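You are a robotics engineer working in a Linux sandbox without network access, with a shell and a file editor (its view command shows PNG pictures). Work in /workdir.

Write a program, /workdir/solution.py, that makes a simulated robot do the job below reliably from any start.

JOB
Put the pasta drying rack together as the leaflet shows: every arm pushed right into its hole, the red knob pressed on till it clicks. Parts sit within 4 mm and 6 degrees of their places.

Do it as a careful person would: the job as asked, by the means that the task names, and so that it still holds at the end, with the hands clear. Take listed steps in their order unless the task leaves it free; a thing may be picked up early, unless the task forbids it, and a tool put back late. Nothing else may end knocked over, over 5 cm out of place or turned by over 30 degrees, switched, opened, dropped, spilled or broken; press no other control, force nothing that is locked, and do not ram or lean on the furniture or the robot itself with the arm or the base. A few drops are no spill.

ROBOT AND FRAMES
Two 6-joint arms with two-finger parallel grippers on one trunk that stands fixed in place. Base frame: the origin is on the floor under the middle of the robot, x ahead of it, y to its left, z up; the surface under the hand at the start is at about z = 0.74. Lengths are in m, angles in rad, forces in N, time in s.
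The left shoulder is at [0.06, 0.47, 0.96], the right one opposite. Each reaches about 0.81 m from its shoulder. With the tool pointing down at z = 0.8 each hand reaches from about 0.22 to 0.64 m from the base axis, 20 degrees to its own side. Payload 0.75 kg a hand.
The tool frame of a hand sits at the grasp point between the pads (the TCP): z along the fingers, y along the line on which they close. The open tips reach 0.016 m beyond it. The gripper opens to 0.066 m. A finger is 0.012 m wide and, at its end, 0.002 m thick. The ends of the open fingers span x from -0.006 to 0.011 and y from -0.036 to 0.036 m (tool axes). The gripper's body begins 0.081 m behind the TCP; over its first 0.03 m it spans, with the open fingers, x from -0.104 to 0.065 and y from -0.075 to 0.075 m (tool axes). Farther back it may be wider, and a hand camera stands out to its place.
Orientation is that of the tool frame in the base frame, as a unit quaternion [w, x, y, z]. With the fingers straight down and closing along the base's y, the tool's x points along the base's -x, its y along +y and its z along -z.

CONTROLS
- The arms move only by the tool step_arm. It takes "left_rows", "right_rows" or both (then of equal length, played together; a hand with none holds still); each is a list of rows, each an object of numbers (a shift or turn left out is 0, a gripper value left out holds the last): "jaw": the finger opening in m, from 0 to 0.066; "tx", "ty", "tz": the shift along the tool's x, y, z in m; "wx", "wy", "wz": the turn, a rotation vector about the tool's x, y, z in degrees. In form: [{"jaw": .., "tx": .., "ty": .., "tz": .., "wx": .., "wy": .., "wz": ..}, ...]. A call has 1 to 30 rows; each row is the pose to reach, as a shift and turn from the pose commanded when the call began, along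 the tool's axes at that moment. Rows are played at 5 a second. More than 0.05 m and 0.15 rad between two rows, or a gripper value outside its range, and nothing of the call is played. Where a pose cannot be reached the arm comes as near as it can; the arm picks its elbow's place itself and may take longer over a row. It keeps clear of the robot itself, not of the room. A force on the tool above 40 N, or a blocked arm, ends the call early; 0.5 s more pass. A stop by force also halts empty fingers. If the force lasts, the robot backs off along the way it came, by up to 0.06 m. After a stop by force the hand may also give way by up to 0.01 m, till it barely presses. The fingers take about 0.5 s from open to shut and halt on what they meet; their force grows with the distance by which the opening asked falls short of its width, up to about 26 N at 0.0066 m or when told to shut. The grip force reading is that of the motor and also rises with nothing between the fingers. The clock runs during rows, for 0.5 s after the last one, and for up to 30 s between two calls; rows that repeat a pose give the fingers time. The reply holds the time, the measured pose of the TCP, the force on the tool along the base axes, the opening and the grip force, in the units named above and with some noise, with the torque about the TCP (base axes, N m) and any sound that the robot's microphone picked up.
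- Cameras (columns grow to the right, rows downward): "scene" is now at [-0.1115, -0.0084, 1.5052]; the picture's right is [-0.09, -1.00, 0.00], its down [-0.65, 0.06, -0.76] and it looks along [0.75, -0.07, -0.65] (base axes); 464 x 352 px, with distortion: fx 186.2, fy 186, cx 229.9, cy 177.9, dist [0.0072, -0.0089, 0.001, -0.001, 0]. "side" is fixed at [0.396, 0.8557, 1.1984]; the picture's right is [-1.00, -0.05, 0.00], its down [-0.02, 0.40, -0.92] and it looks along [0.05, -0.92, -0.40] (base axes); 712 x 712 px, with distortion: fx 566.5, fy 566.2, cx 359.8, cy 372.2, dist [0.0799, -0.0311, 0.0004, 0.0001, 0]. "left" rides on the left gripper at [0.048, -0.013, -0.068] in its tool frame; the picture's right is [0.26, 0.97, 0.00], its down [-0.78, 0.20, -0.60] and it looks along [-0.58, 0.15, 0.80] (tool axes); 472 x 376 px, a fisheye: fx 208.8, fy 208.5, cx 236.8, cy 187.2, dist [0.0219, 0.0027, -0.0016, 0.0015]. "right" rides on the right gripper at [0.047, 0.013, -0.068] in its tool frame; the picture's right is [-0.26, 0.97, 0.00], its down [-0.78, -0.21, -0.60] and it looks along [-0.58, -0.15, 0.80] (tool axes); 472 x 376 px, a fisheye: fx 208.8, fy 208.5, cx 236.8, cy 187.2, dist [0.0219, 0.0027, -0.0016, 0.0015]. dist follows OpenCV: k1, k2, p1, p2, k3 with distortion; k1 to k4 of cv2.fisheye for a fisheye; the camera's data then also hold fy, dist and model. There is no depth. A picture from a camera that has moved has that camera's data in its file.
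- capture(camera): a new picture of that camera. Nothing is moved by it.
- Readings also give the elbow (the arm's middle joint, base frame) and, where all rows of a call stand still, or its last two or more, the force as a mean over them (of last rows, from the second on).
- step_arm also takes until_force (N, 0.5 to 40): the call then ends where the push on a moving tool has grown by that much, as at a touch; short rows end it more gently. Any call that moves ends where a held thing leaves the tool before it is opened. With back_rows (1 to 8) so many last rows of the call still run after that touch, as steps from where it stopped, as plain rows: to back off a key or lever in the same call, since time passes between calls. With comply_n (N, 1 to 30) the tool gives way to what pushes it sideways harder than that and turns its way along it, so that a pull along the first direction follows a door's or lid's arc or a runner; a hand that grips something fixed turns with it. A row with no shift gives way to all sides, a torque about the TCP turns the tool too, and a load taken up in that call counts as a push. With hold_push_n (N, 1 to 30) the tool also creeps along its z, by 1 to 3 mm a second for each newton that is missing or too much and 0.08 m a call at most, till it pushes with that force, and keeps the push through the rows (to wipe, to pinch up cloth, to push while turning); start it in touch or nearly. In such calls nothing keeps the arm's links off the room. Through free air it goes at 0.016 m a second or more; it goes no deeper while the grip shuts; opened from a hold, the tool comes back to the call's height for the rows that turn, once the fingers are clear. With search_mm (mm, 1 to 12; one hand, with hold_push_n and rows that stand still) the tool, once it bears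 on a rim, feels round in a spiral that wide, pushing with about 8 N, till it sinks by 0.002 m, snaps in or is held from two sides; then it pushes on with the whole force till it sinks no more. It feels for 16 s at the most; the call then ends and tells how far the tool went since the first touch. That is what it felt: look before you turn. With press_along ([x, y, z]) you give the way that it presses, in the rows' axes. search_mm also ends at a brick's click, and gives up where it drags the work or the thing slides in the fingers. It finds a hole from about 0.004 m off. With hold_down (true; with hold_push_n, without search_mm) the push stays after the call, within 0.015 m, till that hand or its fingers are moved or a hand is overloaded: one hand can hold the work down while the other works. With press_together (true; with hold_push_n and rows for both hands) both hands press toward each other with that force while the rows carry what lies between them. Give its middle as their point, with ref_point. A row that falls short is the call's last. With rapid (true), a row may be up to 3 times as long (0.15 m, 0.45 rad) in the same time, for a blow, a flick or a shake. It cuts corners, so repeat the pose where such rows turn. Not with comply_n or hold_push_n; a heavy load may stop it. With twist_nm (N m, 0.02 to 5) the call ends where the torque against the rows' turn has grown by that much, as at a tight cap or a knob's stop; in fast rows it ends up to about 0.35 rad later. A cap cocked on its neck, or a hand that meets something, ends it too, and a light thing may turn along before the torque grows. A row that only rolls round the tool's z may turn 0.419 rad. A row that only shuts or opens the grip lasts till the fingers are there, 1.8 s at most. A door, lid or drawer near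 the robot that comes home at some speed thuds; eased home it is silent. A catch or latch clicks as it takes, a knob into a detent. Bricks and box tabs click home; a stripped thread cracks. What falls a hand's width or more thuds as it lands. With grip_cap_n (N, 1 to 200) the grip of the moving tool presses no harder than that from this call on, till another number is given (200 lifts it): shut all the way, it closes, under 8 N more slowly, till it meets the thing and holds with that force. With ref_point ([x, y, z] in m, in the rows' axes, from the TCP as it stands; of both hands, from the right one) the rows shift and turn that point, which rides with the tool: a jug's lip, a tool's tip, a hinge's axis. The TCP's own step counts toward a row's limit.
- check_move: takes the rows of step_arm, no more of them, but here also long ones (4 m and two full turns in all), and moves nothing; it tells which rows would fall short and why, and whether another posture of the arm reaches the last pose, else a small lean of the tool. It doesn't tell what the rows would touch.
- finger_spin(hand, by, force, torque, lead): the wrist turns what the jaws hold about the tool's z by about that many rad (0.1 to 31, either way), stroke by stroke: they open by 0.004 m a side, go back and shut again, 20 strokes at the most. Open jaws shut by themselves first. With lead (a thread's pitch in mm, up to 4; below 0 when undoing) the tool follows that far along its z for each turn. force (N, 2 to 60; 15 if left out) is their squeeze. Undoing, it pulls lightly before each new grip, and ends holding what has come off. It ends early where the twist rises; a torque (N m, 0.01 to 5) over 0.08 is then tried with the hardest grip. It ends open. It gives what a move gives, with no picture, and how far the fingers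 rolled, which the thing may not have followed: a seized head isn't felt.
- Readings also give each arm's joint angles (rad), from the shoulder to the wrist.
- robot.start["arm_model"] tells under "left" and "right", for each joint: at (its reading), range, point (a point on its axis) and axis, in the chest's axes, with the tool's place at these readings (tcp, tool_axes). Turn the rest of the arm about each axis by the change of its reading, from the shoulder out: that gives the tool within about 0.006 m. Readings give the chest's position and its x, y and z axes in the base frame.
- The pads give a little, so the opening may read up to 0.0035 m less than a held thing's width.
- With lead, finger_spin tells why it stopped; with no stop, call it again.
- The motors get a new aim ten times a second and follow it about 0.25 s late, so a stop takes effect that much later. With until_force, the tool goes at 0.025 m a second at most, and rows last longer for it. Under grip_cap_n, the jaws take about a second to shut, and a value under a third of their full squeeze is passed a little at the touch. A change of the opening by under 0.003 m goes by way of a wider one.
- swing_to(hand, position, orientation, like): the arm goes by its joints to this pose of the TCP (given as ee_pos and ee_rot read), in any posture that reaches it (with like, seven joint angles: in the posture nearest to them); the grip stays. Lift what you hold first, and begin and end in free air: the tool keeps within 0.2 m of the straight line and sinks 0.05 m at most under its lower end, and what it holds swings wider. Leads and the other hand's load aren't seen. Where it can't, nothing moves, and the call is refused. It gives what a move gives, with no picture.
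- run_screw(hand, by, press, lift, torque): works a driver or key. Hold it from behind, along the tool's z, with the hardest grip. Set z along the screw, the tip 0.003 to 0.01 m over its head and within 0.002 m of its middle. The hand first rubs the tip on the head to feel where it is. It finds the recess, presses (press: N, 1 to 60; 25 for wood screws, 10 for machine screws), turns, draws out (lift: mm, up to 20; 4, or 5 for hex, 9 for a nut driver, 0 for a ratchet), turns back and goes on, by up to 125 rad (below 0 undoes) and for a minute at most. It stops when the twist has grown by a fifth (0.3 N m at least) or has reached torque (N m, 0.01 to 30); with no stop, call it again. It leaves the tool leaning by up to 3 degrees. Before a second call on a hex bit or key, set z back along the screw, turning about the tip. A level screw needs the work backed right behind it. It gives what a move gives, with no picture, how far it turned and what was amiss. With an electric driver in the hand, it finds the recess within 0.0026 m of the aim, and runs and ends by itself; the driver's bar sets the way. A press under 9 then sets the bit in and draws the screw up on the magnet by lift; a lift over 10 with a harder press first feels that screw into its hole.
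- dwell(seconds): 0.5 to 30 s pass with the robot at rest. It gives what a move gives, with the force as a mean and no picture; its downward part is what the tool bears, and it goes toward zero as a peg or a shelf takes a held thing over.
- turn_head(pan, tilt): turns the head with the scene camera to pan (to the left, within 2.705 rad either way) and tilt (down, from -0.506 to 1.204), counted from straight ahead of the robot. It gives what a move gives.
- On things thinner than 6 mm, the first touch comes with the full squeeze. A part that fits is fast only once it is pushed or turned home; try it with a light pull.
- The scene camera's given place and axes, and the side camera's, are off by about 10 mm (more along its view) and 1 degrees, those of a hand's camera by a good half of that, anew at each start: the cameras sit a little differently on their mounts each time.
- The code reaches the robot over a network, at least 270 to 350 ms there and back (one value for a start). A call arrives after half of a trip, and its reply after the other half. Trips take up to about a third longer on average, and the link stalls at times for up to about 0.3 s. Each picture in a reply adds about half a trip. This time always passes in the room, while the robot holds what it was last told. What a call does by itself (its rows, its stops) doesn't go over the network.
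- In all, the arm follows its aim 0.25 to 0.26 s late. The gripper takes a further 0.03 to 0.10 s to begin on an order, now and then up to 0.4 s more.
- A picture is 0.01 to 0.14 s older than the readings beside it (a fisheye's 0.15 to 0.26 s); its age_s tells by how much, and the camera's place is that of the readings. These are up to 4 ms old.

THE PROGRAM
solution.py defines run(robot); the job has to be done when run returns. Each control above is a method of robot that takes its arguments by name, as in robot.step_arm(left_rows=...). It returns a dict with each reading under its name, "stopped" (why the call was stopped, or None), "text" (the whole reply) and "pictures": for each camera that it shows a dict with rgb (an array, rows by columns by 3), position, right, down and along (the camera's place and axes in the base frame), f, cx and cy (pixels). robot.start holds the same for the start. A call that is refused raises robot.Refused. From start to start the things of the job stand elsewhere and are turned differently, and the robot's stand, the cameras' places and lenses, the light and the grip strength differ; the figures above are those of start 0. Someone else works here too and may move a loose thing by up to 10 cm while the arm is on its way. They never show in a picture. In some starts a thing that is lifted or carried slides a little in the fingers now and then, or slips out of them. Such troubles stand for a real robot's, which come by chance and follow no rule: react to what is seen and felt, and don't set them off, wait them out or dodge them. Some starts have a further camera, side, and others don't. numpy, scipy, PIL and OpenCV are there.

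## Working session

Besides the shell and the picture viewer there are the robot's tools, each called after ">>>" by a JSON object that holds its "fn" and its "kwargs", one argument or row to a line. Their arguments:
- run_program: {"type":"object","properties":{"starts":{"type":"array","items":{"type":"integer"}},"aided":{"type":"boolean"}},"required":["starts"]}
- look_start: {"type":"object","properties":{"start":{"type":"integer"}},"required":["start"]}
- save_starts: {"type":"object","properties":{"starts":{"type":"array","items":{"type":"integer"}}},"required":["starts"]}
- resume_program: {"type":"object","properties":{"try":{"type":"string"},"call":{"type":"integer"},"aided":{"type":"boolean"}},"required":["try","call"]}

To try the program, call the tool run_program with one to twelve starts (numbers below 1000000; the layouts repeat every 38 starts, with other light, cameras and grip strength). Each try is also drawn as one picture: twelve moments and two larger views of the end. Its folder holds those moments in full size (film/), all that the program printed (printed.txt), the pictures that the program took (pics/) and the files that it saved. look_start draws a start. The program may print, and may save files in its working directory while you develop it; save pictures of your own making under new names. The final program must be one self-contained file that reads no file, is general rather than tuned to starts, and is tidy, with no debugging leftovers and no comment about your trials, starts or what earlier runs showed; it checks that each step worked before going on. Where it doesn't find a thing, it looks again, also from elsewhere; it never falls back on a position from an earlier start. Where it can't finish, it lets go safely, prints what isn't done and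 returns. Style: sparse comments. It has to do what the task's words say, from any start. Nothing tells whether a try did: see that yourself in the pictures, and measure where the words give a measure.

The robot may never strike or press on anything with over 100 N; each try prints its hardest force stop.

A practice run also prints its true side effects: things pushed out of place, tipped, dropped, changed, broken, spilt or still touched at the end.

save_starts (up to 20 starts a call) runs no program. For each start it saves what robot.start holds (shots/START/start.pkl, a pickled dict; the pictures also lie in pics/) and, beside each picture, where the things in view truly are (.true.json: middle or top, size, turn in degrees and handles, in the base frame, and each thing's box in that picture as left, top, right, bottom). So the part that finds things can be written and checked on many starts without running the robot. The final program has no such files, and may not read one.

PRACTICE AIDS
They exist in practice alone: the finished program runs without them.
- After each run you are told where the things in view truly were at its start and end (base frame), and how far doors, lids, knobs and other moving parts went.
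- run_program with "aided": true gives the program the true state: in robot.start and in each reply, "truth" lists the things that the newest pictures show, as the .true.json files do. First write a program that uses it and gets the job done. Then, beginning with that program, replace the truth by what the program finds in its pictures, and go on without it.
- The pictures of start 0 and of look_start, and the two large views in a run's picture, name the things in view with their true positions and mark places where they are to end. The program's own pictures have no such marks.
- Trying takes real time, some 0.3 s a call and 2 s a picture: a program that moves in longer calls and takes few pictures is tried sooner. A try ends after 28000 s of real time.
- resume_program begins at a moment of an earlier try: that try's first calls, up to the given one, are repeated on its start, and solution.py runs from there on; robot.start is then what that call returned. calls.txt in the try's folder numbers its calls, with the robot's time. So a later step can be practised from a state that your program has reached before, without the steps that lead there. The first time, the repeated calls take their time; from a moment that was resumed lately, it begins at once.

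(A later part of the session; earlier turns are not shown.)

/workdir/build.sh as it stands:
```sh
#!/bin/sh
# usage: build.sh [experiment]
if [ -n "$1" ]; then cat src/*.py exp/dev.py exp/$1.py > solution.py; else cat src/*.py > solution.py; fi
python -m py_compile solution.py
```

>>> {"fn": "run_program", "kwargs": {
  "starts": [1101,1102,1103,1104,1105,1106,1107,1108,1109,1110,1111,1112]
}}

```text
start 1101: the program ran to its end; ended at 1098 s after 710 calls; force stops 3, the hardest at 40 N; side effects: none; picture: runs/075_start1101/film.png
truly, at the start (base frame, m): rack foot middle [0.556, -0.019, 0.753], turned 146.0 degrees; rack post middle [0.771, 0.147, 0.862], turned -28.0 degrees; drying arm middle [0.448, 0.297, 0.77], turned -78.0 degrees; drying arm middle [0.465, -0.255, 0.77], turned -94.0 degrees; drying arm middle [0.495, 0.307, 0.77], turned -78.0 degrees; drying arm middle [0.513, -0.258, 0.77], turned -94.0 degrees; drying arm middle [0.542, 0.316, 0.77], turned -78.0 degrees; drying arm middle [0.561, -0.262, 0.77], turned -94.0 degrees; drying arm middle [0.589, 0.326, 0.77], turned -78.0 degrees; drying arm middle [0.609, -0.265, 0.77], turned -94.0 degrees; top knob middle [0.717, -0.209, 0.773], turned 139.0 degrees; drying board middle [0.572, 0.323, 0.756], turned -78.0 degrees; drying board middle [0.588, -0.264, 0.754], turned -94.0 degrees
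truly, at the end (base frame, m): rack foot middle [0.464, -0.007, 0.753], turned 56.0 degrees; rack post middle [0.464, -0.007, 0.867], turned -124.0 degrees; drying arm middle [0.529, 0.004, 0.865], turned -170.0 degrees; drying arm middle [0.408, 0.028, 0.881], turned 148.0 degrees; drying arm middle [0.476, -0.073, 0.897], turned -80.0 degrees; drying arm middle [0.428, -0.062, 0.848], turned -123.0 degrees; drying arm middle [0.453, 0.058, 0.964], turned -80.0 degrees; drying arm middle [0.502, 0.048, 0.914], turned 55.0 degrees; drying arm middle [0.399, -0.018, 0.931], turned 10.0 degrees; drying arm middle [0.52, -0.042, 0.947], turned -32.0 degrees; top knob middle [0.464, -0.007, 1.0], turned 179.0 degrees
The rack is put together.

start 1102: the program ran to its end; ended at 1213 s after 748 calls; force stops 0; side effects: none; picture: runs/075_start1102/film.png
truly, at the start (base frame, m): rack foot middle [0.412, 0.001, 0.753], turned 110.0 degrees; rack post middle [0.695, 0.236, 0.862], turned -60.0 degrees; drying arm middle [0.393, 0.295, 0.77], turned -99.0 degrees; drying arm middle [0.424, -0.346, 0.77], turned -64.0 degrees; drying arm middle [0.44, 0.288, 0.77], turned -99.0 degrees; drying arm middle [0.467, -0.324, 0.77], turned -64.0 degrees; drying arm middle [0.488, 0.281, 0.77], turned -99.0 degrees; drying arm middle [0.51, -0.303, 0.77], turned -64.0 degrees; drying arm middle [0.535, 0.273, 0.77], turned -99.0 degrees; drying arm middle [0.554, -0.282, 0.77], turned -64.0 degrees; top knob middle [0.616, -0.248, 0.773], turned 112.0 degrees; drying board middle [0.518, 0.276, 0.756], turned -99.0 degrees; drying board middle [0.536, -0.291, 0.754], turned -64.0 degrees
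truly, at the end (base frame, m): rack foot middle [0.453, 0.004, 0.753], turned 61.0 degrees; rack post middle [0.453, 0.004, 0.867], turned -120.0 degrees; drying arm middle [0.468, -0.061, 0.898], turned -77.0 degrees; drying arm middle [0.421, -0.055, 0.848], turned -119.0 degrees; drying arm middle [0.437, 0.068, 0.964], turned 103.0 degrees; drying arm middle [0.395, 0.036, 0.881], turned 151.0 degrees; drying arm middle [0.517, 0.019, 0.865], turned -167.0 degrees; drying arm middle [0.486, 0.061, 0.914], turned 59.0 degrees; drying arm middle [0.389, -0.013, 0.931], turned 15.0 degrees; drying arm middle [0.51, -0.029, 0.947], turned -30.0 degrees; top knob middle [0.453, 0.004, 1.0], turned 95.0 degrees
The rack is put together.

start 1103: the program ran to its end; ended at 1211 s after 768 calls; force stops 0; side effects: none; picture: runs/075_start1103/film.png
truly, at the start (base frame, m): rack foot middle [0.599, -0.068, 0.753], turned 26.0 degrees; rack post middle [0.58, 0.299, 0.874], turned -107.0 degrees; drying arm middle [0.333, 0.178, 0.77], turned -71.0 degrees; drying arm middle [0.351, -0.37, 0.77], turned -90.0 degrees; drying arm middle [0.379, 0.193, 0.77], turned -71.0 degrees; drying arm middle [0.399, -0.37, 0.77], turned -90.0 degrees; drying arm middle [0.424, 0.209, 0.77], turned -71.0 degrees; drying arm middle [0.447, -0.37, 0.77], turned -90.0 degrees; drying arm middle [0.469, 0.225, 0.77], turned -71.0 degrees; drying arm middle [0.495, -0.37, 0.77], turned -90.0 degrees; top knob middle [0.65, -0.32, 0.761], turned 125.0 degrees; drying board middle [0.453, 0.219, 0.756], turned -71.0 degrees; drying board middle [0.475, -0.37, 0.754], turned -90.0 degrees
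truly, at the end (base frame, m): rack foot middle [0.463, -0.014, 0.753], turned -31.0 degrees; rack post middle [0.463, -0.014, 0.867], turned -120.0 degrees; drying arm middle [0.447, 0.05, 0.964], turned -76.0 degrees; drying arm middle [0.405, 0.018, 0.881], turned -29.0 degrees; drying arm middle [0.399, -0.03, 0.931], turned -165.0 degrees; drying arm middle [0.497, 0.043, 0.914], turned -121.0 degrees; drying arm middle [0.481, -0.078, 0.898], turned -74.0 degrees; drying arm middle [0.52, -0.047, 0.947], turned 150.0 degrees; drying arm middle [0.527, 0.002, 0.865], turned -166.0 degrees; drying arm middle [0.43, -0.072, 0.848], turned -119.0 degrees; top knob middle [0.463, -0.014, 1.0], turned 125.0 degrees; drying board middle [0.477, -0.37, 0.754], turned -90.0 degrees
The rack is put together.

start 1104: the program ran to its end; ended at 1100 s after 714 calls; force stops 0; side effects: none; picture: runs/075_start1104/film.png
truly, at the start (base frame, m): rack foot middle [0.388, 0.034, 0.753], turned -103.0 degrees; rack post middle [0.661, 0.045, 0.862], turned 81.0 degrees; drying arm middle [0.315, 0.308, 0.77], turned -86.0 degrees; drying arm middle [0.343, -0.256, 0.77], turned -87.0 degrees; drying arm middle [0.363, 0.312, 0.77], turned -86.0 degrees; drying arm middle [0.391, -0.253, 0.77], turned -87.0 degrees; drying arm middle [0.411, 0.316, 0.77], turned -86.0 degrees; drying arm middle [0.439, -0.251, 0.77], turned -87.0 degrees; drying arm middle [0.459, 0.319, 0.77], turned -86.0 degrees; drying arm middle [0.487, -0.248, 0.77], turned -87.0 degrees; top knob middle [0.658, -0.237, 0.761], turned 89.0 degrees; drying board middle [0.467, -0.249, 0.754], turned -87.0 degrees; drying board middle [0.441, 0.318, 0.756], turned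 -86.0 degrees
truly, at the end (base frame, m): rack foot middle [0.448, -0.005, 0.753], turned -164.0 degrees; rack post middle [0.448, -0.005, 0.867], turned 15.0 degrees; drying arm middle [0.512, 0.012, 0.848], turned 15.0 degrees; drying arm middle [0.39, 0.028, 0.865], turned -30.0 degrees; drying arm middle [0.43, 0.059, 0.947], turned 106.0 degrees; drying arm middle [0.481, 0.053, 0.898], turned 61.0 degrees; drying arm middle [0.464, -0.069, 0.881], turned -76.0 degrees; drying arm middle [0.414, -0.062, 0.964], turned -121.0 degrees; drying arm middle [0.384, -0.021, 0.914], turned -166.0 degrees; drying arm middle [0.506, -0.037, 0.931], turned -30.0 degrees; top knob middle [0.448, -0.005, 1.0], turned 90.0 degrees; drying board middle [0.44, 0.318, 0.756], turned -86.0 degrees; drying board middle [0.468, -0.249, 0.754], turned -87.0 degrees
The rack is put together.

start 1105: the program ran to its end; ended at 1040 s after 681 calls; force stops 1, the hardest at 40 N; side effects: none; picture: runs/075_start1105/film.png
truly, at the start (base frame, m): rack foot middle [0.547, 0.104, 0.753], turned 2.0 degrees; rack post middle [0.427, 0.226, 0.862], turned -167.0 degrees; drying arm middle [0.47, 0.308, 0.77], turned -87.0 degrees; drying arm middle [0.479, -0.259, 0.77], turned -93.0 degrees; drying arm middle [0.517, 0.311, 0.77], turned -87.0 degrees; drying arm middle [0.527, -0.262, 0.77], turned -93.0 degrees; drying arm middle [0.565, 0.314, 0.77], turned -87.0 degrees; drying arm middle [0.575, -0.264, 0.77], turned -93.0 degrees; drying arm middle [0.613, 0.316, 0.77], turned -87.0 degrees; drying arm middle [0.623, -0.266, 0.77], turned -93.0 degrees; top knob middle [0.73, -0.298, 0.773], turned 30.0 degrees; drying board middle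 [0.595, 0.315, 0.756], turned -87.0 degrees; drying board middle [0.603, -0.265, 0.754], turned -93.0 degrees
truly, at the end (base frame, m): rack foot middle [0.463, -0.009, 0.753], turned -30.0 degrees; rack post middle [0.462, -0.009, 0.867], turned -120.0 degrees; drying arm middle [0.478, -0.073, 0.898], turned -76.0 degrees; drying arm middle [0.405, 0.024, 0.881], turned 150.0 degrees; drying arm middle [0.526, 0.008, 0.865], turned -165.0 degrees; drying arm middle [0.43, -0.067, 0.848], turned -119.0 degrees; drying arm middle [0.398, -0.025, 0.931], turned 14.0 degrees; drying arm middle [0.496, 0.048, 0.914], turned 59.0 degrees; drying arm middle [0.446, 0.055, 0.964], turned -76.0 degrees; drying arm middle [0.519, -0.044, 0.947], turned -32.0 degrees; top knob middle [0.462, -0.009, 1.0], turned 73.0 degrees
The rack is put together.

start 1106: the program ran to its end; ended at 1139 s after 734 calls; force stops 0; side effects: none; picture: runs/075_start1106/film.png
truly, at the start (base frame, m): rack foot middle [0.451, 0.028, 0.753], turned -68.0 degrees; rack post middle [0.609, 0.153, 0.862], turned 158.0 degrees; drying arm middle [0.411, 0.304, 0.77], turned -88.0 degrees; drying arm middle [0.414, -0.197, 0.77], turned -113.0 degrees; drying arm middle [0.459, 0.306, 0.77], turned -88.0 degrees; drying arm middle [0.458, -0.216, 0.77], turned -113.0 degrees; drying arm middle [0.507, 0.307, 0.77], turned -88.0 degrees; drying arm middle [0.502, -0.236, 0.77], turned -113.0 degrees; drying arm middle [0.555, 0.308, 0.77], turned -88.0 degrees; drying arm middle [0.546, -0.255, 0.77], turned -113.0 degrees; top knob middle [0.626, -0.32, 0.773], turned 14.0 degrees; drying board middle [0.528, -0.247, 0.754], turned -113.0 degrees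; drying board middle [0.537, 0.308, 0.756], turned -88.0 degrees
truly, at the end (base frame, m): rack foot middle [0.458, 0.03, 0.753], turned -166.0 degrees; rack post middle [0.458, 0.03, 0.867], turned 14.0 degrees; drying arm middle [0.443, 0.095, 0.947], turned 103.0 degrees; drying arm middle [0.493, 0.086, 0.898], turned -122.0 degrees; drying arm middle [0.393, 0.014, 0.914], turned 14.0 degrees; drying arm middle [0.424, -0.027, 0.964], turned -121.0 degrees; drying arm middle [0.523, 0.045, 0.848], turned -168.0 degrees; drying arm middle [0.515, -0.003, 0.931], turned -31.0 degrees; drying arm middle [0.472, -0.035, 0.881], turned 102.0 degrees; drying arm middle [0.401, 0.064, 0.865], turned 150.0 degrees; top knob middle [0.458, 0.03, 1.0], turned 12.0 degrees
The rack is put together.

start 1107: the program ran to its end; ended at 1207 s after 736 calls; force stops 0; side effects: none; picture: runs/075_start1107/film.png
truly, at the start (base frame, m): rack foot middle [0.555, -0.079, 0.753], turned -137.0 degrees; rack post middle [0.646, 0.076, 0.862], turned -164.0 degrees; drying arm middle [0.325, 0.224, 0.77], turned -89.0 degrees; drying arm middle [0.335, -0.376, 0.77], turned -84.0 degrees; drying arm middle [0.373, 0.225, 0.77], turned -89.0 degrees; drying arm middle [0.383, -0.371, 0.77], turned -84.0 degrees; drying arm middle [0.421, 0.225, 0.77], turned -89.0 degrees; drying arm middle [0.43, -0.367, 0.77], turned -84.0 degrees; drying arm middle [0.469, 0.225, 0.77], turned -89.0 degrees; drying arm middle [0.478, -0.362, 0.77], turned -84.0 degrees; top knob middle [0.605, -0.394, 0.773], turned 122.0 degrees; drying board middle [0.451, 0.225, 0.756], turned -89.0 degrees; drying board middle [0.458, -0.364, 0.754], turned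 -84.0 degrees
truly, at the end (base frame, m): rack foot middle [0.458, -0.014, 0.753], turned -120.0 degrees; rack post middle [0.458, -0.014, 0.867], turned -120.0 degrees; drying arm middle [0.522, 0.003, 0.865], turned 14.0 degrees; drying arm middle [0.491, 0.044, 0.914], turned -119.0 degrees; drying arm middle [0.443, 0.051, 0.964], turned -77.0 degrees; drying arm middle [0.516, -0.045, 0.947], turned 151.0 degrees; drying arm middle [0.394, -0.03, 0.931], turned 14.0 degrees; drying arm middle [0.4, 0.018, 0.881], turned -29.0 degrees; drying arm middle [0.474, -0.078, 0.898], turned 104.0 degrees; drying arm middle [0.426, -0.072, 0.848], turned 61.0 degrees; top knob middle [0.458, -0.014, 1.0], turned 105.0 degrees; drying board middle [0.46, -0.364, 0.754], turned -84.0 degrees
The rack is put together.

start 1108: the program ran to its end; ended at 1181 s after 733 calls; force stops 0; side effects: none; picture: runs/075_start1108/film.png
truly, at the start (base frame, m): rack foot middle [0.511, 0.115, 0.753], turned 180.0 degrees; rack post middle [0.638, 0.08, 0.862], turned -158.0 degrees; drying arm middle [0.399, 0.376, 0.77], turned -91.0 degrees; drying arm middle [0.406, -0.173, 0.77], turned -107.0 degrees; drying arm middle [0.447, 0.376, 0.77], turned -91.0 degrees; drying arm middle [0.452, -0.188, 0.77], turned -107.0 degrees; drying arm middle [0.495, 0.375, 0.77], turned -91.0 degrees; drying arm middle [0.498, -0.202, 0.77], turned -107.0 degrees; drying arm middle [0.543, 0.374, 0.77], turned -91.0 degrees; drying arm middle [0.544, -0.216, 0.77], turned -107.0 degrees; top knob middle [0.618, -0.183, 0.773], turned 30.0 degrees; drying board middle [0.525, 0.374, 0.756], turned -91.0 degrees; drying board middle [0.525, -0.21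, 0.754], turned -107.0 degrees
truly, at the end (base frame, m): rack foot middle [0.45, 0.034, 0.753], turned 105.0 degrees; rack post middle [0.45, 0.034, 0.867], turned 15.0 degrees; drying arm middle [0.515, 0.05, 0.848], turned 14.0 degrees; drying arm middle [0.419, -0.024, 0.964], turned -118.0 degrees; drying arm middle [0.435, 0.098, 0.947], turned 104.0 degrees; drying arm middle [0.509, 0.002, 0.931], turned -28.0 degrees; drying arm middle [0.387, 0.016, 0.914], turned -164.0 degrees; drying arm middle [0.484, 0.091, 0.898], turned 59.0 degrees; drying arm middle [0.468, -0.03, 0.881], turned 105.0 degrees; drying arm middle [0.393, 0.067, 0.865], turned 150.0 degrees; top knob middle [0.45, 0.034, 1.0], turned 30.0 degrees; drying board middle [0.521, 0.375, 0.756], turned -91.0 degrees
The rack is put together.

start 1109: the program ran to its end; ended at 1067 s after 707 calls; force stops 0; side effects: none; picture: runs/075_start1109/film.png
truly, at the start (base frame, m): rack foot middle [0.442, 0.156, 0.753], turned 104.0 degrees; rack post middle [0.658, 0.297, 0.862], turned 164.0 degrees; drying arm middle [0.341, 0.379, 0.77], turned -90.0 degrees; drying arm middle [0.34, -0.203, 0.77], turned -85.0 degrees; drying arm middle [0.389, 0.379, 0.77], turned -90.0 degrees; drying arm middle [0.387, -0.199, 0.77], turned -85.0 degrees; drying arm middle [0.437, 0.379, 0.77], turned -90.0 degrees; drying arm middle [0.435, -0.195, 0.77], turned -85.0 degrees; drying arm middle [0.485, 0.38, 0.77], turned -90.0 degrees; drying arm middle [0.483, -0.191, 0.77], turned -85.0 degrees; top knob middle [0.611, -0.184, 0.773], turned 107.0 degrees; drying board middle [0.467, 0.38, 0.756], turned -90.0 degrees; drying board middle [0.463, -0.192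, 0.754], turned -85.0 degrees
truly, at the end (base frame, m): rack foot middle [0.447, 0.034, 0.753], turned 14.0 degrees; rack post middle [0.447, 0.035, 0.867], turned 14.0 degrees; drying arm middle [0.383, 0.019, 0.914], turned -166.0 degrees; drying arm middle [0.39, 0.068, 0.865], turned -30.0 degrees; drying arm middle [0.43, 0.098, 0.947], turned 105.0 degrees; drying arm middle [0.413, -0.022, 0.964], turned -121.0 degrees; drying arm middle [0.512, 0.049, 0.848], turned -168.0 degrees; drying arm middle [0.48, 0.092, 0.898], turned 60.0 degrees; drying arm middle [0.461, -0.03, 0.881], turned -78.0 degrees; drying arm middle [0.504, 0.0, 0.931], turned -31.0 degrees; top knob middle [0.447, 0.035, 1.0], turned 105.0 degrees; drying board middle [0.466, 0.38, 0.756], turned -90.0 degrees
The rack is put together.

start 1110: the program ran to its end; ended at 1090 s after 701 calls; force stops 0; side effects: none; picture: runs/075_start1110/film.png
truly, at the start (base frame, m): rack foot middle [0.473, 0.133, 0.753], turned -92.0 degrees; rack post middle [0.649, 0.117, 0.862], turned -18.0 degrees; drying arm middle [0.351, 0.364, 0.77], turned -87.0 degrees; drying arm middle [0.377, -0.207, 0.77], turned -91.0 degrees; drying arm middle [0.399, 0.366, 0.77], turned -87.0 degrees; drying arm middle [0.425, -0.208, 0.77], turned -91.0 degrees; drying arm middle [0.447, 0.368, 0.77], turned -87.0 degrees; drying arm middle [0.473, -0.209, 0.77], turned -91.0 degrees; drying arm middle [0.495, 0.37, 0.77], turned -87.0 degrees; drying arm middle [0.521, -0.21, 0.77], turned -91.0 degrees; top knob middle [0.64, -0.178, 0.773], turned -103.0 degrees; drying board middle [0.477, 0.369, 0.756], turned -87.0 degrees; drying board middle [0.501, -0.21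, 0.754], turned -91.0 degrees
truly, at the end (base frame, m): rack foot middle [0.45, 0.026, 0.753], turned -131.0 degrees; rack post middle [0.45, 0.026, 0.867], turned -131.0 degrees; drying arm middle [0.384, 0.022, 0.931], turned -177.0 degrees; drying arm middle [0.399, 0.069, 0.881], turned -40.0 degrees; drying arm middle [0.446, 0.092, 0.964], turned 93.0 degrees; drying arm middle [0.492, 0.077, 0.914], turned 51.0 degrees; drying arm middle [0.516, 0.029, 0.865], turned 3.0 degrees; drying arm middle [0.5, -0.017, 0.947], turned -41.0 degrees; drying arm middle [0.456, -0.04, 0.898], turned -85.0 degrees; drying arm middle [0.407, -0.025, 0.848], turned -130.0 degrees; top knob middle [0.45, 0.026, 1.0], turned -54.0 degrees; drying board middle [0.476, 0.37, 0.756], turned -87.0 degrees
The rack is put together.

start 1111: the program ran to its end; ended at 1115 s after 684 calls; force stops 0; side effects: none; picture: runs/075_start1111/film.png
truly, at the start (base frame, m): rack foot middle [0.558, 0.087, 0.753], turned 136.0 degrees; rack post middle [0.444, 0.302, 0.862], turned -50.0 degrees; drying arm middle [0.349, 0.43, 0.77], turned -90.0 degrees; drying arm middle [0.363, -0.166, 0.77], turned -92.0 degrees; drying arm middle [0.397, 0.43, 0.77], turned -90.0 degrees; drying arm middle [0.411, -0.167, 0.77], turned -92.0 degrees; drying arm middle [0.445, 0.43, 0.77], turned -90.0 degrees; drying arm middle [0.459, -0.169, 0.77], turned -92.0 degrees; drying arm middle [0.493, 0.43, 0.77], turned -90.0 degrees; drying arm middle [0.507, -0.17, 0.77], turned -92.0 degrees; top knob middle [0.636, -0.175, 0.773], turned -118.0 degrees; drying board middle [0.487, -0.169, 0.754], turned -92.0 degrees; drying board middle [0.475, 0.43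, 0.756], turned -90.0 degrees
truly, at the end (base frame, m): rack foot middle [0.451, 0.05, 0.753], turned 143.0 degrees; rack post middle [0.451, 0.05, 0.867], turned -127.0 degrees; drying arm middle [0.386, 0.043, 0.931], turned -174.0 degrees; drying arm middle [0.399, 0.091, 0.881], turned -38.0 degrees; drying arm middle [0.444, 0.116, 0.964], turned 97.0 degrees; drying arm middle [0.505, 0.012, 0.947], turned -36.0 degrees; drying arm middle [0.459, -0.016, 0.898], turned -83.0 degrees; drying arm middle [0.49, 0.104, 0.914], turned 54.0 degrees; drying arm middle [0.517, 0.058, 0.865], turned 7.0 degrees; drying arm middle [0.413, -0.004, 0.848], turned -126.0 degrees; top knob middle [0.451, 0.05, 1.0], turned -65.0 degrees; drying board middle [0.473, 0.43, 0.756], turned -90.0 degrees
The rack is put together.

start 1112: the program ran to its end; ended at 1083 s after 733 calls; force stops 0; side effects: none; picture: runs/075_start1112/film.png
truly, at the start (base frame, m): rack foot middle [0.38, -0.052, 0.753], turned 130.0 degrees; rack post middle [0.602, 0.087, 0.862], turned -59.0 degrees; drying arm middle [0.285, 0.266, 0.77], turned -93.0 degrees; drying arm middle [0.279, -0.284, 0.77], turned -101.0 degrees; drying arm middle [0.333, 0.263, 0.77], turned -93.0 degrees; drying arm middle [0.326, -0.294, 0.77], turned -101.0 degrees; drying arm middle [0.381, 0.26, 0.77], turned -93.0 degrees; drying arm middle [0.373, -0.303, 0.77], turned -101.0 degrees; drying arm middle [0.429, 0.258, 0.77], turned -93.0 degrees; drying arm middle [0.42, -0.312, 0.77], turned -101.0 degrees; top knob middle [0.517, -0.327, 0.773], turned -56.0 degrees; drying board middle [0.411, 0.259, 0.756], turned -93.0 degrees; drying board middle [0.401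, -0.308, 0.754], turned -101.0 degrees
truly, at the end (base frame, m): rack foot middle [0.456, -0.001, 0.753], turned 64.0 degrees; rack post middle [0.456, -0.001, 0.867], turned -116.0 degrees; drying arm middle [0.519, 0.021, 0.865], turned 20.0 degrees; drying arm middle [0.426, -0.06, 0.848], turned 63.0 degrees; drying arm middle [0.394, -0.024, 0.931], turned -160.0 degrees; drying arm middle [0.484, 0.059, 0.914], turned -115.0 degrees; drying arm middle [0.434, 0.061, 0.964], turned 110.0 degrees; drying arm middle [0.516, -0.029, 0.947], turned 155.0 degrees; drying arm middle [0.476, -0.065, 0.898], turned -73.0 degrees; drying arm middle [0.396, 0.027, 0.881], turned -25.0 degrees; top knob middle [0.456, -0.001, 1.0], turned -112.0 degrees; drying board middle [0.402, -0.308, 0.754], turned -101.0 degrees; drying board middle [0.411, 0.259, 0.756], turned -93.0 degrees
The rack is put together.
```

```bash
cd /workdir; ls runs/075_start1101 | head; ls runs/075_start1101/film; head -5 runs/075_start1101/calls.txt; grep -n -i "stop\|force" runs/075_start1101/calls.txt runs/075_start1105/calls.txt | cut -c1-260 | head -20
```

```text
calls.txt
film
film.png
pics
printed.txt
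solution.py
00_0s.png
01_48s.png
02_91s.png
03_129s.png
04_192s.png
05_300s.png
06_446s.png
07_553s.png
08_681s.png
09_795s.png
10_957s.png
11_1098s.png
1 1.9 s step_arm
2 4.8 s step_arm
3 6.5 s swing_to
4 8.2 s swing_to
5 9.8 s swing_to
```

View /workdir/runs/075_start1101/film.png

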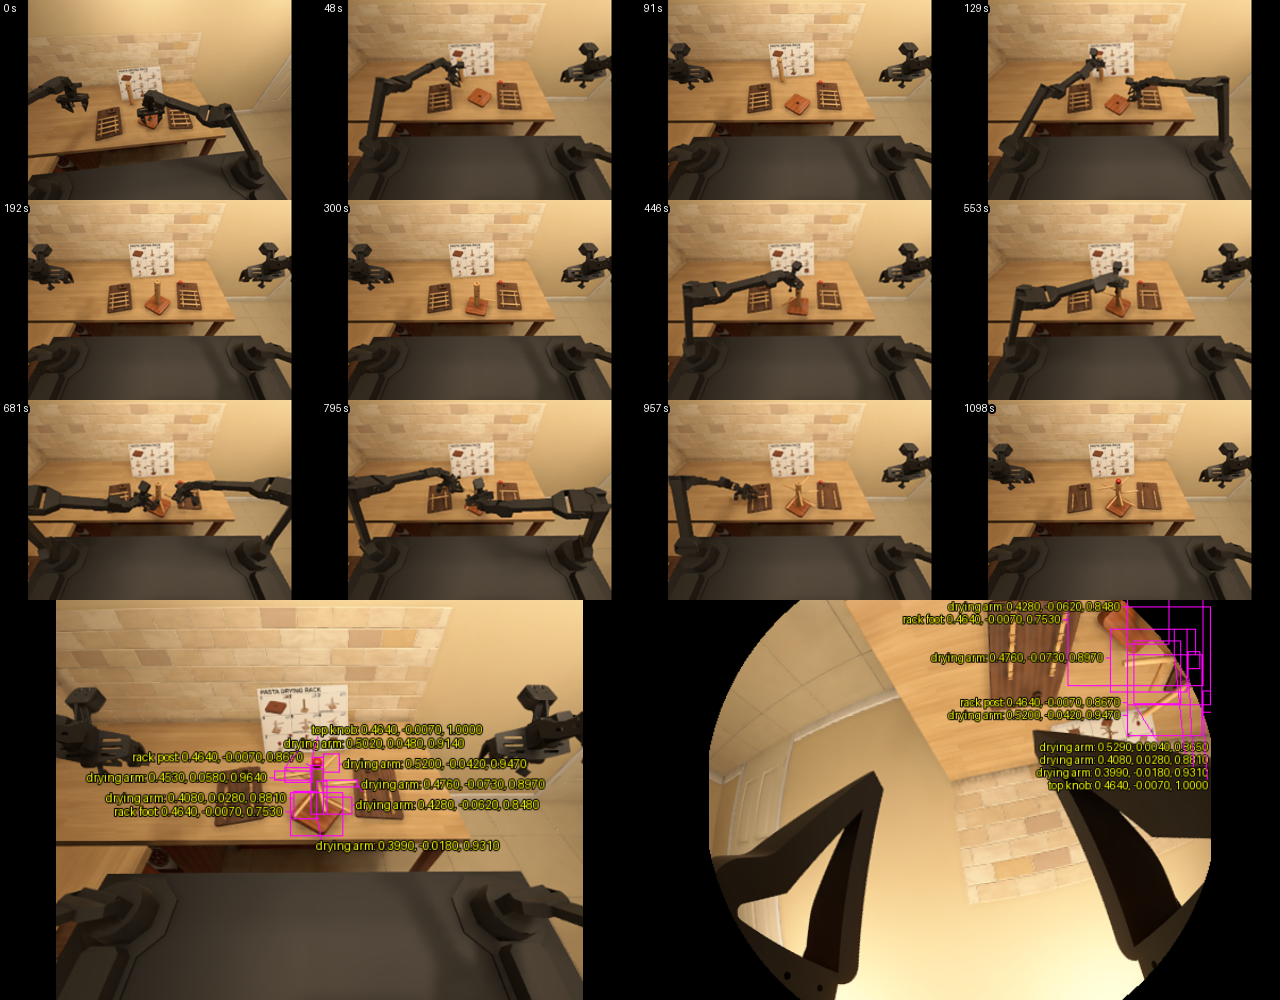

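```bash
cd /workdir && cat > tools/endcheck.py <<'EOF'
# usage: endcheck.py < lines "start post_x post_y post_z yaw | x y z yaw ; ... | knob x y z"
import sys,numpy as np
for line in sys.stdin:
    if not line.strip(): continue
    a,b,c=line.split('|'); a=np.array(a.split(),float); D=np.array([r.split() for r in b.split(';')],float); k=np.array(c.split(),float)
    D=D[D[:,2].argsort()]; az=np.radians(a[4]+135*np.arange(8))
    want=np.c_[a[1]+.065*np.cos(az),a[2]+.065*np.sin(az),.848+.0166*np.arange(8)]
    off=np.linalg.norm(D[:,:3]-want,axis=1)*1000; ang=(D[:,3]-np.degrees(az)+90)%180-90
    print(int(a[0]),'n',len(D),'max off %.1f mm'%off.max(),'max radial %.1f'%(1000*(np.linalg.norm(D[:,:2]-a[1:3],axis=1)-.065)).max(),'max angle %.0f'%np.abs(ang).max(),'post z',a[3],'knob %.1f mm'%(1000*np.linalg.norm(k-[a[1],a[2],1.0])))
EOF
python3 tools/endcheck.py <<'EOF'
1101 .464 -.007 .867 -124 | .529 .004 .865 -170; .408 .028 .881 148; .476 -.073 .897 -80; .428 -.062 .848 -123; .453 .058 .964 -80; .502 .048 .914 55; .399 -.018 .931 10; .52 -.042 .947 -32 | .464 -.007 1
1102 .453 .004 .867 -120 | .468 -.061 .898 -77; .421 -.055 .848 -119; .437 .068 .964 103; .395 .036 .881 151; .517 .019 .865 -167; .486 .061 .914 59; .389 -.013 .931 15; .51 -.029 .947 -30 | .453 .004 1
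1103 .463 -.014 .867 -120 | .447 .05 .964 -76; .405 .018 .881 -29; .399 -.03 .931 -165; .497 .043 .914 -121; .481 -.078 .898 -74; .52 -.047 .947 150; .527 .002 .865 -166; .43 -.072 .848 -119 | .463 -.014 1
1104 .448 -.005 .867 15 | .512 .012 .848 15; .39 .028 .865 -30; .43 .059 .947 106; .481 .053 .898 61; .464 -.069 .881 -76; .414 -.062 .964 -121; .384 -.021 .914 -166; .506 -.037 .931 -30 | .448 -.005 1
1105 .462 -.009 .867 -120 | .478 -.073 .898 -76; .405 .024 .881 150; .526 .008 .865 -165; .43 -.067 .848 -119; .398 -.025 .931 14; .496 .048 .914 59; .446 .055 .964 -76; .519 -.044 .947 -32 | .462 -.009 1
1106 .458 .03 .867 14 | .443 .095 .947 103; .493 .086 .898 -122; .393 .014 .914 14; .424 -.027 .964 -121; .523 .045 .848 -168; .515 -.003 .931 -31; .472 -.035 .881 102; .401 .064 .865 150 | .458 .03 1
1107 .458 -.014 .867 -120 | .522 .003 .865 14; .491 .044 .914 -119; .443 .051 .964 -77; .516 -.045 .947 151; .394 -.03 .931 14; .4 .018 .881 -29; .474 -.078 .898 104; .426 -.072 .848 61 | .458 -.014 1
1108 .45 .034 .867 15 | .515 .05 .848 14; .419 -.024 .964 -118; .435 .098 .947 104; .509 .002 .931 -28; .387 .016 .914 -164; .484 .091 .898 59; .468 -.03 .881 105; .393 .067 .865 150 | .45 .034 1
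1109 .447 .035 .867 14 | .383 .019 .914 -166; .39 .068 .865 -30; .43 .098 .947 105; .413 -.022 .964 -121; .512 .049 .848 -168; .48 .092 .898 60; .461 -.03 .881 -78; .504 0 .931 -31 | .447 .035 1
1110 .45 .026 .867 -131 | .384 .022 .931 -177; .399 .069 .881 -40; .446 .092 .964 93; .492 .077 .914 51; .516 .029 .865 3; .5 -.017 .947 -41; .456 -.04 .898 -85; .407 -.025 .848 -130 | .45 .026 1
1111 .451 .05 .867 -127 | .386 .043 .931 -174; .399 .091 .881 -38; .444 .116 .964 97; .505 .012 .947 -36; .459 -.016 .898 -83; .49 .104 .914 54; .517 .058 .865 7; .413 -.004 .848 -126 | .451 .05 1
1112 .456 -.001 .867 -116 | .519 .021 .865 20; .426 -.06 .848 63; .394 -.024 .931 -160; .484 .059 .914 -115; .434 .061 .964 110; .516 -.029 .947 155; .476 -.065 .898 -73; .396 .027 .881 -25 | .456 -.001 1
EOF
for r in 1101 1105; do echo $r; sed -n 45,150p runs/075_start$r/calls.txt | awk '{printf "%s:%s:%s ", $1,$2,substr($4,1,2)}'; echo; done; grep -l "passed its limit" runs/07[01]_*/dev.txt runs/06*/dev.txt runs/05[789]*/dev.txt 2>/dev/null
```

```text
1101 n 8 max off 2.6 mm max radial 2.1 max angle 2 post z 0.867 knob 0.0 mm
1102 n 8 max off 2.9 mm max radial 2.1 max angle 2 post z 0.867 knob 0.0 mm
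1103 n 8 max off 1.8 mm max radial 1.7 max angle 1 post z 0.867 knob 0.0 mm
1104 n 8 max off 1.8 mm max radial 1.7 max angle 1 post z 0.867 knob 0.0 mm
1105 n 8 max off 2.7 mm max radial 1.9 max angle 2 post z 0.867 knob 0.0 mm
1106 n 8 max off 2.6 mm max radial 1.9 max angle 2 post z 0.867 knob 0.0 mm
1107 n 8 max off 2.9 mm max radial 1.7 max angle 2 post z 0.867 knob 0.0 mm
1108 n 8 max off 2.8 mm max radial 2.1 max angle 2 post z 0.867 knob 0.0 mm
1109 n 8 max off 2.6 mm max radial 1.9 max angle 2 post z 0.867 knob 0.0 mm
1110 n 8 max off 2.1 mm max radial 1.7 max angle 2 post z 0.867 knob 0.0 mm
1111 n 8 max off 2.6 mm max radial 1.6 max angle 2 post z 0.867 knob 0.0 mm
1112 n 8 max off 2.8 mm max radial 2.1 max angle 2 post z 0.867 knob 0.0 mm
1101
45:77.1:st 46:82.7:st 47:84.9:st 48:86.6:st 49:88.4:sw 50:90.2:sw 51:90.5:ca 52:92.7:ca 53:96.8:sw 54:98.9:sw 55:99.2:ca 56:103.1:sw 57:105.5:sw 58:107.8:sw 59:108.1:ca 60:110.1:ca 61:112.9:st 62:113.2:ca 63:114.6:st 64:116.0:st 65:117.5:st 66:120.4:st 67:120.7:ca 68:124.5:sw 69:126.2:sw 70:126.7:ca 71:129.3:st 72:130.4:sw 73:131.8:st 74:132.8:sw 75:134.1:st 76:135.5:st 77:136.6:sw 78:138.4:st 79:139.6:st 80:143.0:st 81:144.9:sw 82:146.6:sw 83:148.3:sw 84:148.7:ca 85:152.1:sw 86:153.8:sw 87:154.2:ca 88:157.0:sw 89:158.5:sw 90:160.2:sw 91:160.5:ca 92:162.0:ca 93:166.0:st 94:166.3:ca 95:167.6:st 96:168.6:st 97:169.7:st 98:170.7:st 99:171.8:st 100:172.8:st 101:173.1:ca 102:174.9:st 103:175.2:ca 104:176.5:st 105:178.7:st 106:180.2:st 107:182.3:st 108:182.6:ca 109:184.9:sw 110:186.4:sw 111:188.0:sw 112:189.8:sw 113:191.4:sw 114:191.7:ca 115:194.8:sw 116:196.5:sw 117:196.8:ca 118:200.2:st 119:200.5:ca 120:203.3:st 121:203.6:ca 122:205.0:st 123:206.4:st 124:207.9:st 125:214.8:st 126:215.9:st 127:217.1:st 128:218.5:st 129:220.6:st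 130:220.8:ca 131:224.1:sw 132:226.0:sw 133:228.4:sw 134:229.8:st 135:230.1:ca 136:232.5:sw 137:232.9:ca 138:236.2:st 139:236.5:ca 140:238.1:st 141:239.5:st 142:241.9:st 143:243.1:st 144:245.8:st 145:246.1:ca 146:249.1:sw 147:250.6:sw 148:252.1:sw 149:253.6:sw 150:253.9:ca 
1105
45:72.2:sw 46:73.0:ca 47:76.8:sw 48:78.5:sw 49:79.9:sw 50:80.2:ca 51:82.8:st 52:84.5:st 53:86.1:st 54:93.0:st 55:94.2:st 56:96.7:st 57:98.3:st 58:100.3:sw 59:101.8:sw 60:103.4:sw 61:103.7:ca 62:105.8:ca 63:109.5:sw 64:111.2:sw 65:111.5:ca 66:115.5:sw 67:117.3:sw 68:119.2:sw 69:119.5:ca 70:121.6:ca 71:124.3:st 72:124.6:ca 73:126.0:st 74:127.3:st 75:128.8:st 76:131.4:st 77:131.7:ca 78:134.9:sw 79:136.6:sw 80:136.9:ca 81:140.3:st 82:143.1:st 83:143.5:ca 84:145.3:ca 85:148.7:st 86:149.0:ca 87:150.2:st 88:151.3:st 89:152.3:st 90:153.3:st 91:154.3:st 92:155.4:st 93:155.7:ca 94:157.6:st 95:157.9:ca 96:159.1:st 97:160.6:st 98:162.4:st 99:164.3:st 100:164.6:ca 101:167.7:sw 102:169.3:sw 103:171.0:sw 104:172.7:sw 105:173.0:ca 106:177.1:sw 107:178.5:st 108:178.8:ca 109:181.2:sw 110:181.5:ca 111:184.3:st 112:184.6:ca 113:186.1:st 114:187.5:st 115:189.9:st 116:191.1:st 117:193.7:st 118:194.1:ca 119:196.8:sw 120:198.4:sw 121:199.8:sw 122:200.1:ca 123:203.1:sw 124:204.3:sw 125:204.6:ca 126:205.8:ca 127:208.0:st 128:208.3:ca 129:208.8:ca 130:210.1:st 131:211.1:st 132:212.1:st 133:213.2:st 134:214.2:st 135:215.3:st 136:215.6:ca 137:217.1:st 138:219.4:st 139:219.7:ca 140:221.6:st 141:221.9:ca 142:223.4:st 143:223.7:ca 144:225.1:st 145:225.4:ca 146:226.8:st 147:228.2:st 148:229.9:st 149:231.7:st 150:232.8:sw 
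runs/071_start1013/dev.txt
runs/059_start298/dev.txt
```

```bash
cd /workdir && python3 - <<'EOF'
import glob
for f in sorted(glob.glob('runs/075_*/calls.txt')):
    R=[l.split() for l in open(f)]; R=[(int(r[0]),float(r[1]),r[3]) for r in R]
    print(f[5:18],[(b[0],a[2][:2],round(b[1]-a[1],1)) for a,b in zip(R,R[1:]) if b[2]=='swing_to' and b[1]-a[1]<1.22])
EOF
ls runs/075_start1105/pics | head -80 | tr '\n' ' '; sed -n 150,175p runs/075_start1105/calls.txt | awk '{printf "%s:%s:%s ", $1,$2,substr($4,1,2)}'
```

```text
075_start1101 [(72, 'st', 1.1), (74, 'st', 1.0), (77, 'st', 1.1), (177, 'st', 1.2), (227, 'sw', 1.2), (300, 'sw', 1.2), (325, 'st', 1.2), (405, 'sw', 1.2), (453, 'st', 1.1), (457, 'sw', 1.2), (530, 'sw', 1.2), (558, 'sw', 1.2), (656, 'st', 1.2), (660, 'sw', 1.2), (701, 'st', 1.0)]
075_start1102 [(176, 'st', 1.2), (220, 'sw', 1.2), (247, 'st', 1.2), (296, 'sw', 1.2), (323, 'st', 1.2), (567, 'st', 1.2), (699, 'st', 1.2), (739, 'st', 1.1)]
075_start1103 [(59, 'sw', 1.2), (140, 'sw', 1.2), (168, 'st', 1.2), (285, 'sw', 1.2), (314, 'st', 1.2), (346, 'sw', 1.2), (389, 'sw', 1.2), (468, 'sw', 1.2), (522, 'sw', 1.2), (634, 'st', 1.2), (635, 'sw', 1.2), (713, 'st', 1.2), (714, 'sw', 1.2), (718, 'sw', 1.2), (726, 'sw', 1.2), (759, 'st', 1.0)]
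075_start1104 [(175, 'st', 1.1), (255, 'st', 1.2), (334, 'st', 1.2), (406, 'sw', 1.2), (481, 'st', 1.2), (508, 'sw', 1.2), (615, 'st', 1.2), (706, 'st', 1.2)]
075_start1105 [(30, 'sw', 1.2), (41, 'sw', 1.2), (124, 'sw', 1.2), (150, 'st', 1.1), (222, 'st', 1.2), (266, 'sw', 1.1), (292, 'st', 1.1), (365, 'sw', 1.2), (392, 'sw', 1.2), (418, 'st', 1.2), (422, 'sw', 1.2), (492, 'st', 1.2), (493, 'sw', 1.2), (498, 'sw', 1.2), (523, 'sw', 1.2), (547, 'st', 1.1), (552, 'sw', 1.2), (619, 'sw', 1.2), (623, 'sw', 1.2), (645, 'sw', 1.0), (672, 'st', 1.1)]
075_start1106 [(158, 'sw', 1.2), (181, 'st', 1.2), (262, 'st', 1.1), (295, 'sw', 1.2), (393, 'sw', 1.2), (440, 'sw', 1.2), (466, 'sw', 1.2), (519, 'st', 1.2), (524, 'sw', 1.2), (555, 'sw', 1.2), (600, 'st', 1.1), (676, 'st', 1.2), (677, 'sw', 1.2), (693, 'sw', 1.2), (709, 'sw', 1.2), (725, 'st', 1.0)]
075_start1107 [(166, 'st', 1.2), (247, 'st', 1.2), (319, 'st', 1.2), (391, 'sw', 1.2), (469, 'st', 1.2), (540, 'st', 1.2), (727, 'st', 1.1)]
075_start1108 [(82, 'sw', 1.2), (239, 'st', 1.2), (383, 'st', 1.2), (725, 'st', 1.2)]
075_start1109 [(5, 'sw', 1.2), (56, 'sw', 1.2), (117, 'sw', 1.2), (146, 'st', 1.1), (194, 'sw', 1.2), (241, 'st', 1.2), (317, 'st', 1.1), (398, 'st', 1.1), (476, 'st', 1.1), (503, 'sw', 1.1), (528, 'st', 1.1), (533, 'sw', 1.2), (601, 'st', 1.2), (654, 'st', 1.2), (655, 'sw', 1.2), (660, 'sw', 1.2), (699, 'st', 1.0)]
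075_start1110 [(111, 'sw', 1.2), (136, 'st', 1.2), (181, 'sw', 1.2), (210, 'st', 1.1), (244, 'sw', 1.2), (258, 'sw', 1.2), (290, 'st', 1.2), (361, 'st', 1.1), (435, 'sw', 1.2), (509, 'st', 1.2), (609, 'sw', 1.2), (648, 'st', 1.2), (649, 'sw', 1.2), (693, 'st', 1.0)]
075_start1111 [(58, 'sw', 1.2), (131, 'sw', 1.2), (158, 'st', 1.2), (236, 'st', 1.2), (287, 'st', 1.2), (363, 'st', 1.2), (434, 'st', 1.2), (435, 'sw', 1.2), (506, 'st', 1.1), (558, 'sw', 1.2), (563, 'sw', 1.2), (631, 'st', 1.2), (644, 'sw', 1.2), (676, 'st', 1.0)]
075_start1112 [(171, 'st', 1.1), (217, 'sw', 1.2), (246, 'st', 1.1), (292, 'sw', 1.1), (323, 'st', 1.1), (401, 'st', 1.1), (430, 'sw', 1.2), (455, 'st', 1.1), (459, 'sw', 1.2), (523, 'st', 1.0), (528, 'st', 1.2), (529, 'sw', 1.2), (534, 'sw', 1.2), (584, 'sw', 1.2), (589, 'sw', 1.2), (622, 'sw', 1.1), (677, 'st', 1.2), (678, 'sw', 1.1), (683, 'sw', 1.2), (724, 'st', 1.0)]
000_left.json 000_left.png 000_right.json 000_right.png 000_scene.json 000_scene.png 000_side.json 000_side.png 008_left.json 008_left.png 011_right.json 011_right.png 013_scene.json 013_scene.png 017_right.json 017_right.png 019_right.json 019_right.png 022_right.json 022_right.png 024_right.json 024_right.png 027_right.json 027_right.png 033_left.json 033_left.png 038_left.json 038_left.png 042_left.json 042_left.png 047_left.json 047_left.png 052_left.json 052_left.png 057_scene.json 057_scene.png 062_left.json 062_left.png 076_scene.json 076_scene.png 077_scene.json 077_scene.png 080_left.json 080_left.png 086_left.json 086_left.png 087_left.json 087_left.png 089_left.json 089_left.png 095_left.json 095_left.png 099_right.json 099_right.png 103_left.json 103_left.png 104_right.json 104_right.png 106_right.json 106_right.png 114_right.json 114_right.png 116_right.json 116_right.png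 122_right.json 122_right.png 128_scene.json 128_scene.png 131_right.json 131_right.png 133_right.json 133_right.png 136_right.json 136_right.png 142_right.json 142_right.png 147_left.json 147_left.png 151_right.json 151_right.png 150:232.8:sw 151:233.2:ca 152:236.0:sw 153:237.6:sw 154:239.2:sw 155:240.7:sw 156:242.4:sw 157:244.2:sw 158:244.5:ca 159:247.9:sw 160:249.5:sw 161:249.8:ca 162:253.0:st 163:253.3:ca 164:256.2:st 165:256.6:ca 166:258.0:st 167:259.5:st 168:260.9:st 169:267.8:st 170:268.8:st 171:270.7:st 172:272.1:st 173:273.9:st 174:274.2:ca 175:277.0:sw 
```

```bash
cd /workdir && sed -n 615,681p runs/075_start1105/calls.txt | awk '{printf "%s:%s:%s ", $1,$2,substr($4,1,2)}'; echo; python3 - <<'EOF'
import glob,json
R=[l.split() for l in open('/workdir/runs/075_start1105/calls.txt')]
caps=[int(r[0]) for r in R if r[3]=='capture']
P=[p for p in sorted(glob.glob('/workdir/runs/075_start1105/pics/*.png'),key=lambda p:int(p.split('/')[-1].split('_')[0])) if '/000_' not in p]
print(len(caps),len(P)); print([(c,p.split('/')[-1]) for c,p in zip(caps,P) if c>615])
EOF
cat tmp/r2.py
```

```text
615:935.5:st 616:937.0:st 617:939.0:st 618:940.3:sw 619:941.5:sw 620:941.8:ca 621:944.7:sw 622:946.4:sw 623:947.6:sw 624:950.0:sw 625:950.3:ca 626:953.4:sw 627:955.1:sw 628:955.4:ca 629:959.4:sw 630:959.8:ca 631:961.9:ca 632:964.5:st 633:964.8:ca 634:967.1:st 635:968.1:st 636:969.6:st 637:971.4:st 638:972.6:st 639:975.2:st 640:975.6:ca 641:979.2:sw 642:980.6:st 643:981.0:ca 644:984.4:sw 645:985.4:sw 646:986.6:st 647:988.9:sw 648:990.8:sw 649:992.6:sw 650:993.0:ca 651:996.3:sw 652:996.6:ca 653:999.8:sw 654:1001.5:sw 655:1001.8:ca 656:1003.3:ca 657:1007.0:st 658:1007.3:ca 659:1007.8:ca 660:1010.6:st 661:1011.7:st 662:1012.7:st 663:1013.7:st 664:1014.8:st 665:1015.8:st 666:1017.0:st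 667:1018.0:st 668:1019.0:st 669:1020.1:st 670:1020.4:ca 671:1024.6:st 672:1025.7:sw 673:1026.7:st 674:1028.3:st 675:1029.7:st 676:1031.7:st 677:1032.1:ca 678:1035.0:sw 679:1036.4:sw 680:1037.9:sw 681:1040.2:sw 
187 187
[(620, '671_left.png'), (625, '676_scene.png'), (628, '679_right.png'), (630, '681_right.png'), (631, '682_right.png'), (633, '684_right.png'), (640, '691_right.png'), (643, '694_left.png'), (650, '701_scene.png'), (652, '703_left.png'), (655, '706_right.png'), (656, '707_left.png'), (658, '709_right.png'), (659, '710_left.png'), (670, '721_left.png'), (677, '728_left.png')]
import sys,cv2,numpy as np
run=sys.argv[1]; names=sys.argv[2:]
ims=[cv2.imread(f'/workdir/runs/{run}/pics/{n}.png') for n in names]
h,w=376,472; cols=3
S=np.zeros(((len(ims)+cols-1)//cols*h,cols*w,3),np.uint8)
for k,(im,n) in enumerate(zip(ims,names)):
    cv2.putText(im,n,(3,14),0,0.5,(0,255,0),1)
    S[k//cols*h:k//cols*h+im.shape[0],k%cols*w:k%cols*w+im.shape[1]]=im
cv2.imwrite('/workdir/tmp/a.png',S)
```

```bash
cd /workdir && python3 tmp/r2.py 075_start1105 684_right 691_right 694_left 701_scene 703_left 706_right
```

```text
(no output)
```

View /workdir/tmp/a.png

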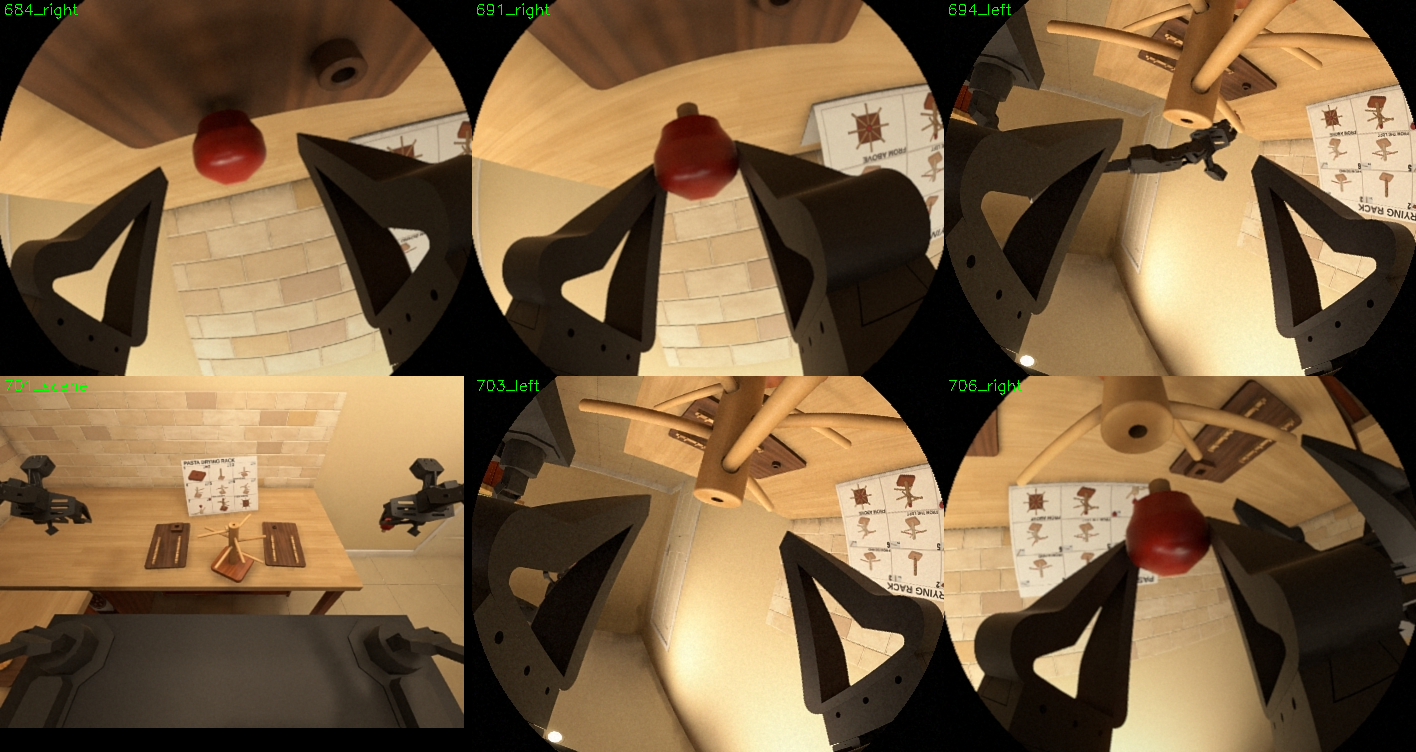

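```bash
cd /workdir && cp solution.py tmp/solution_075.py && cat exp/full.py && ./build.sh full
```

```text
(no output)
```

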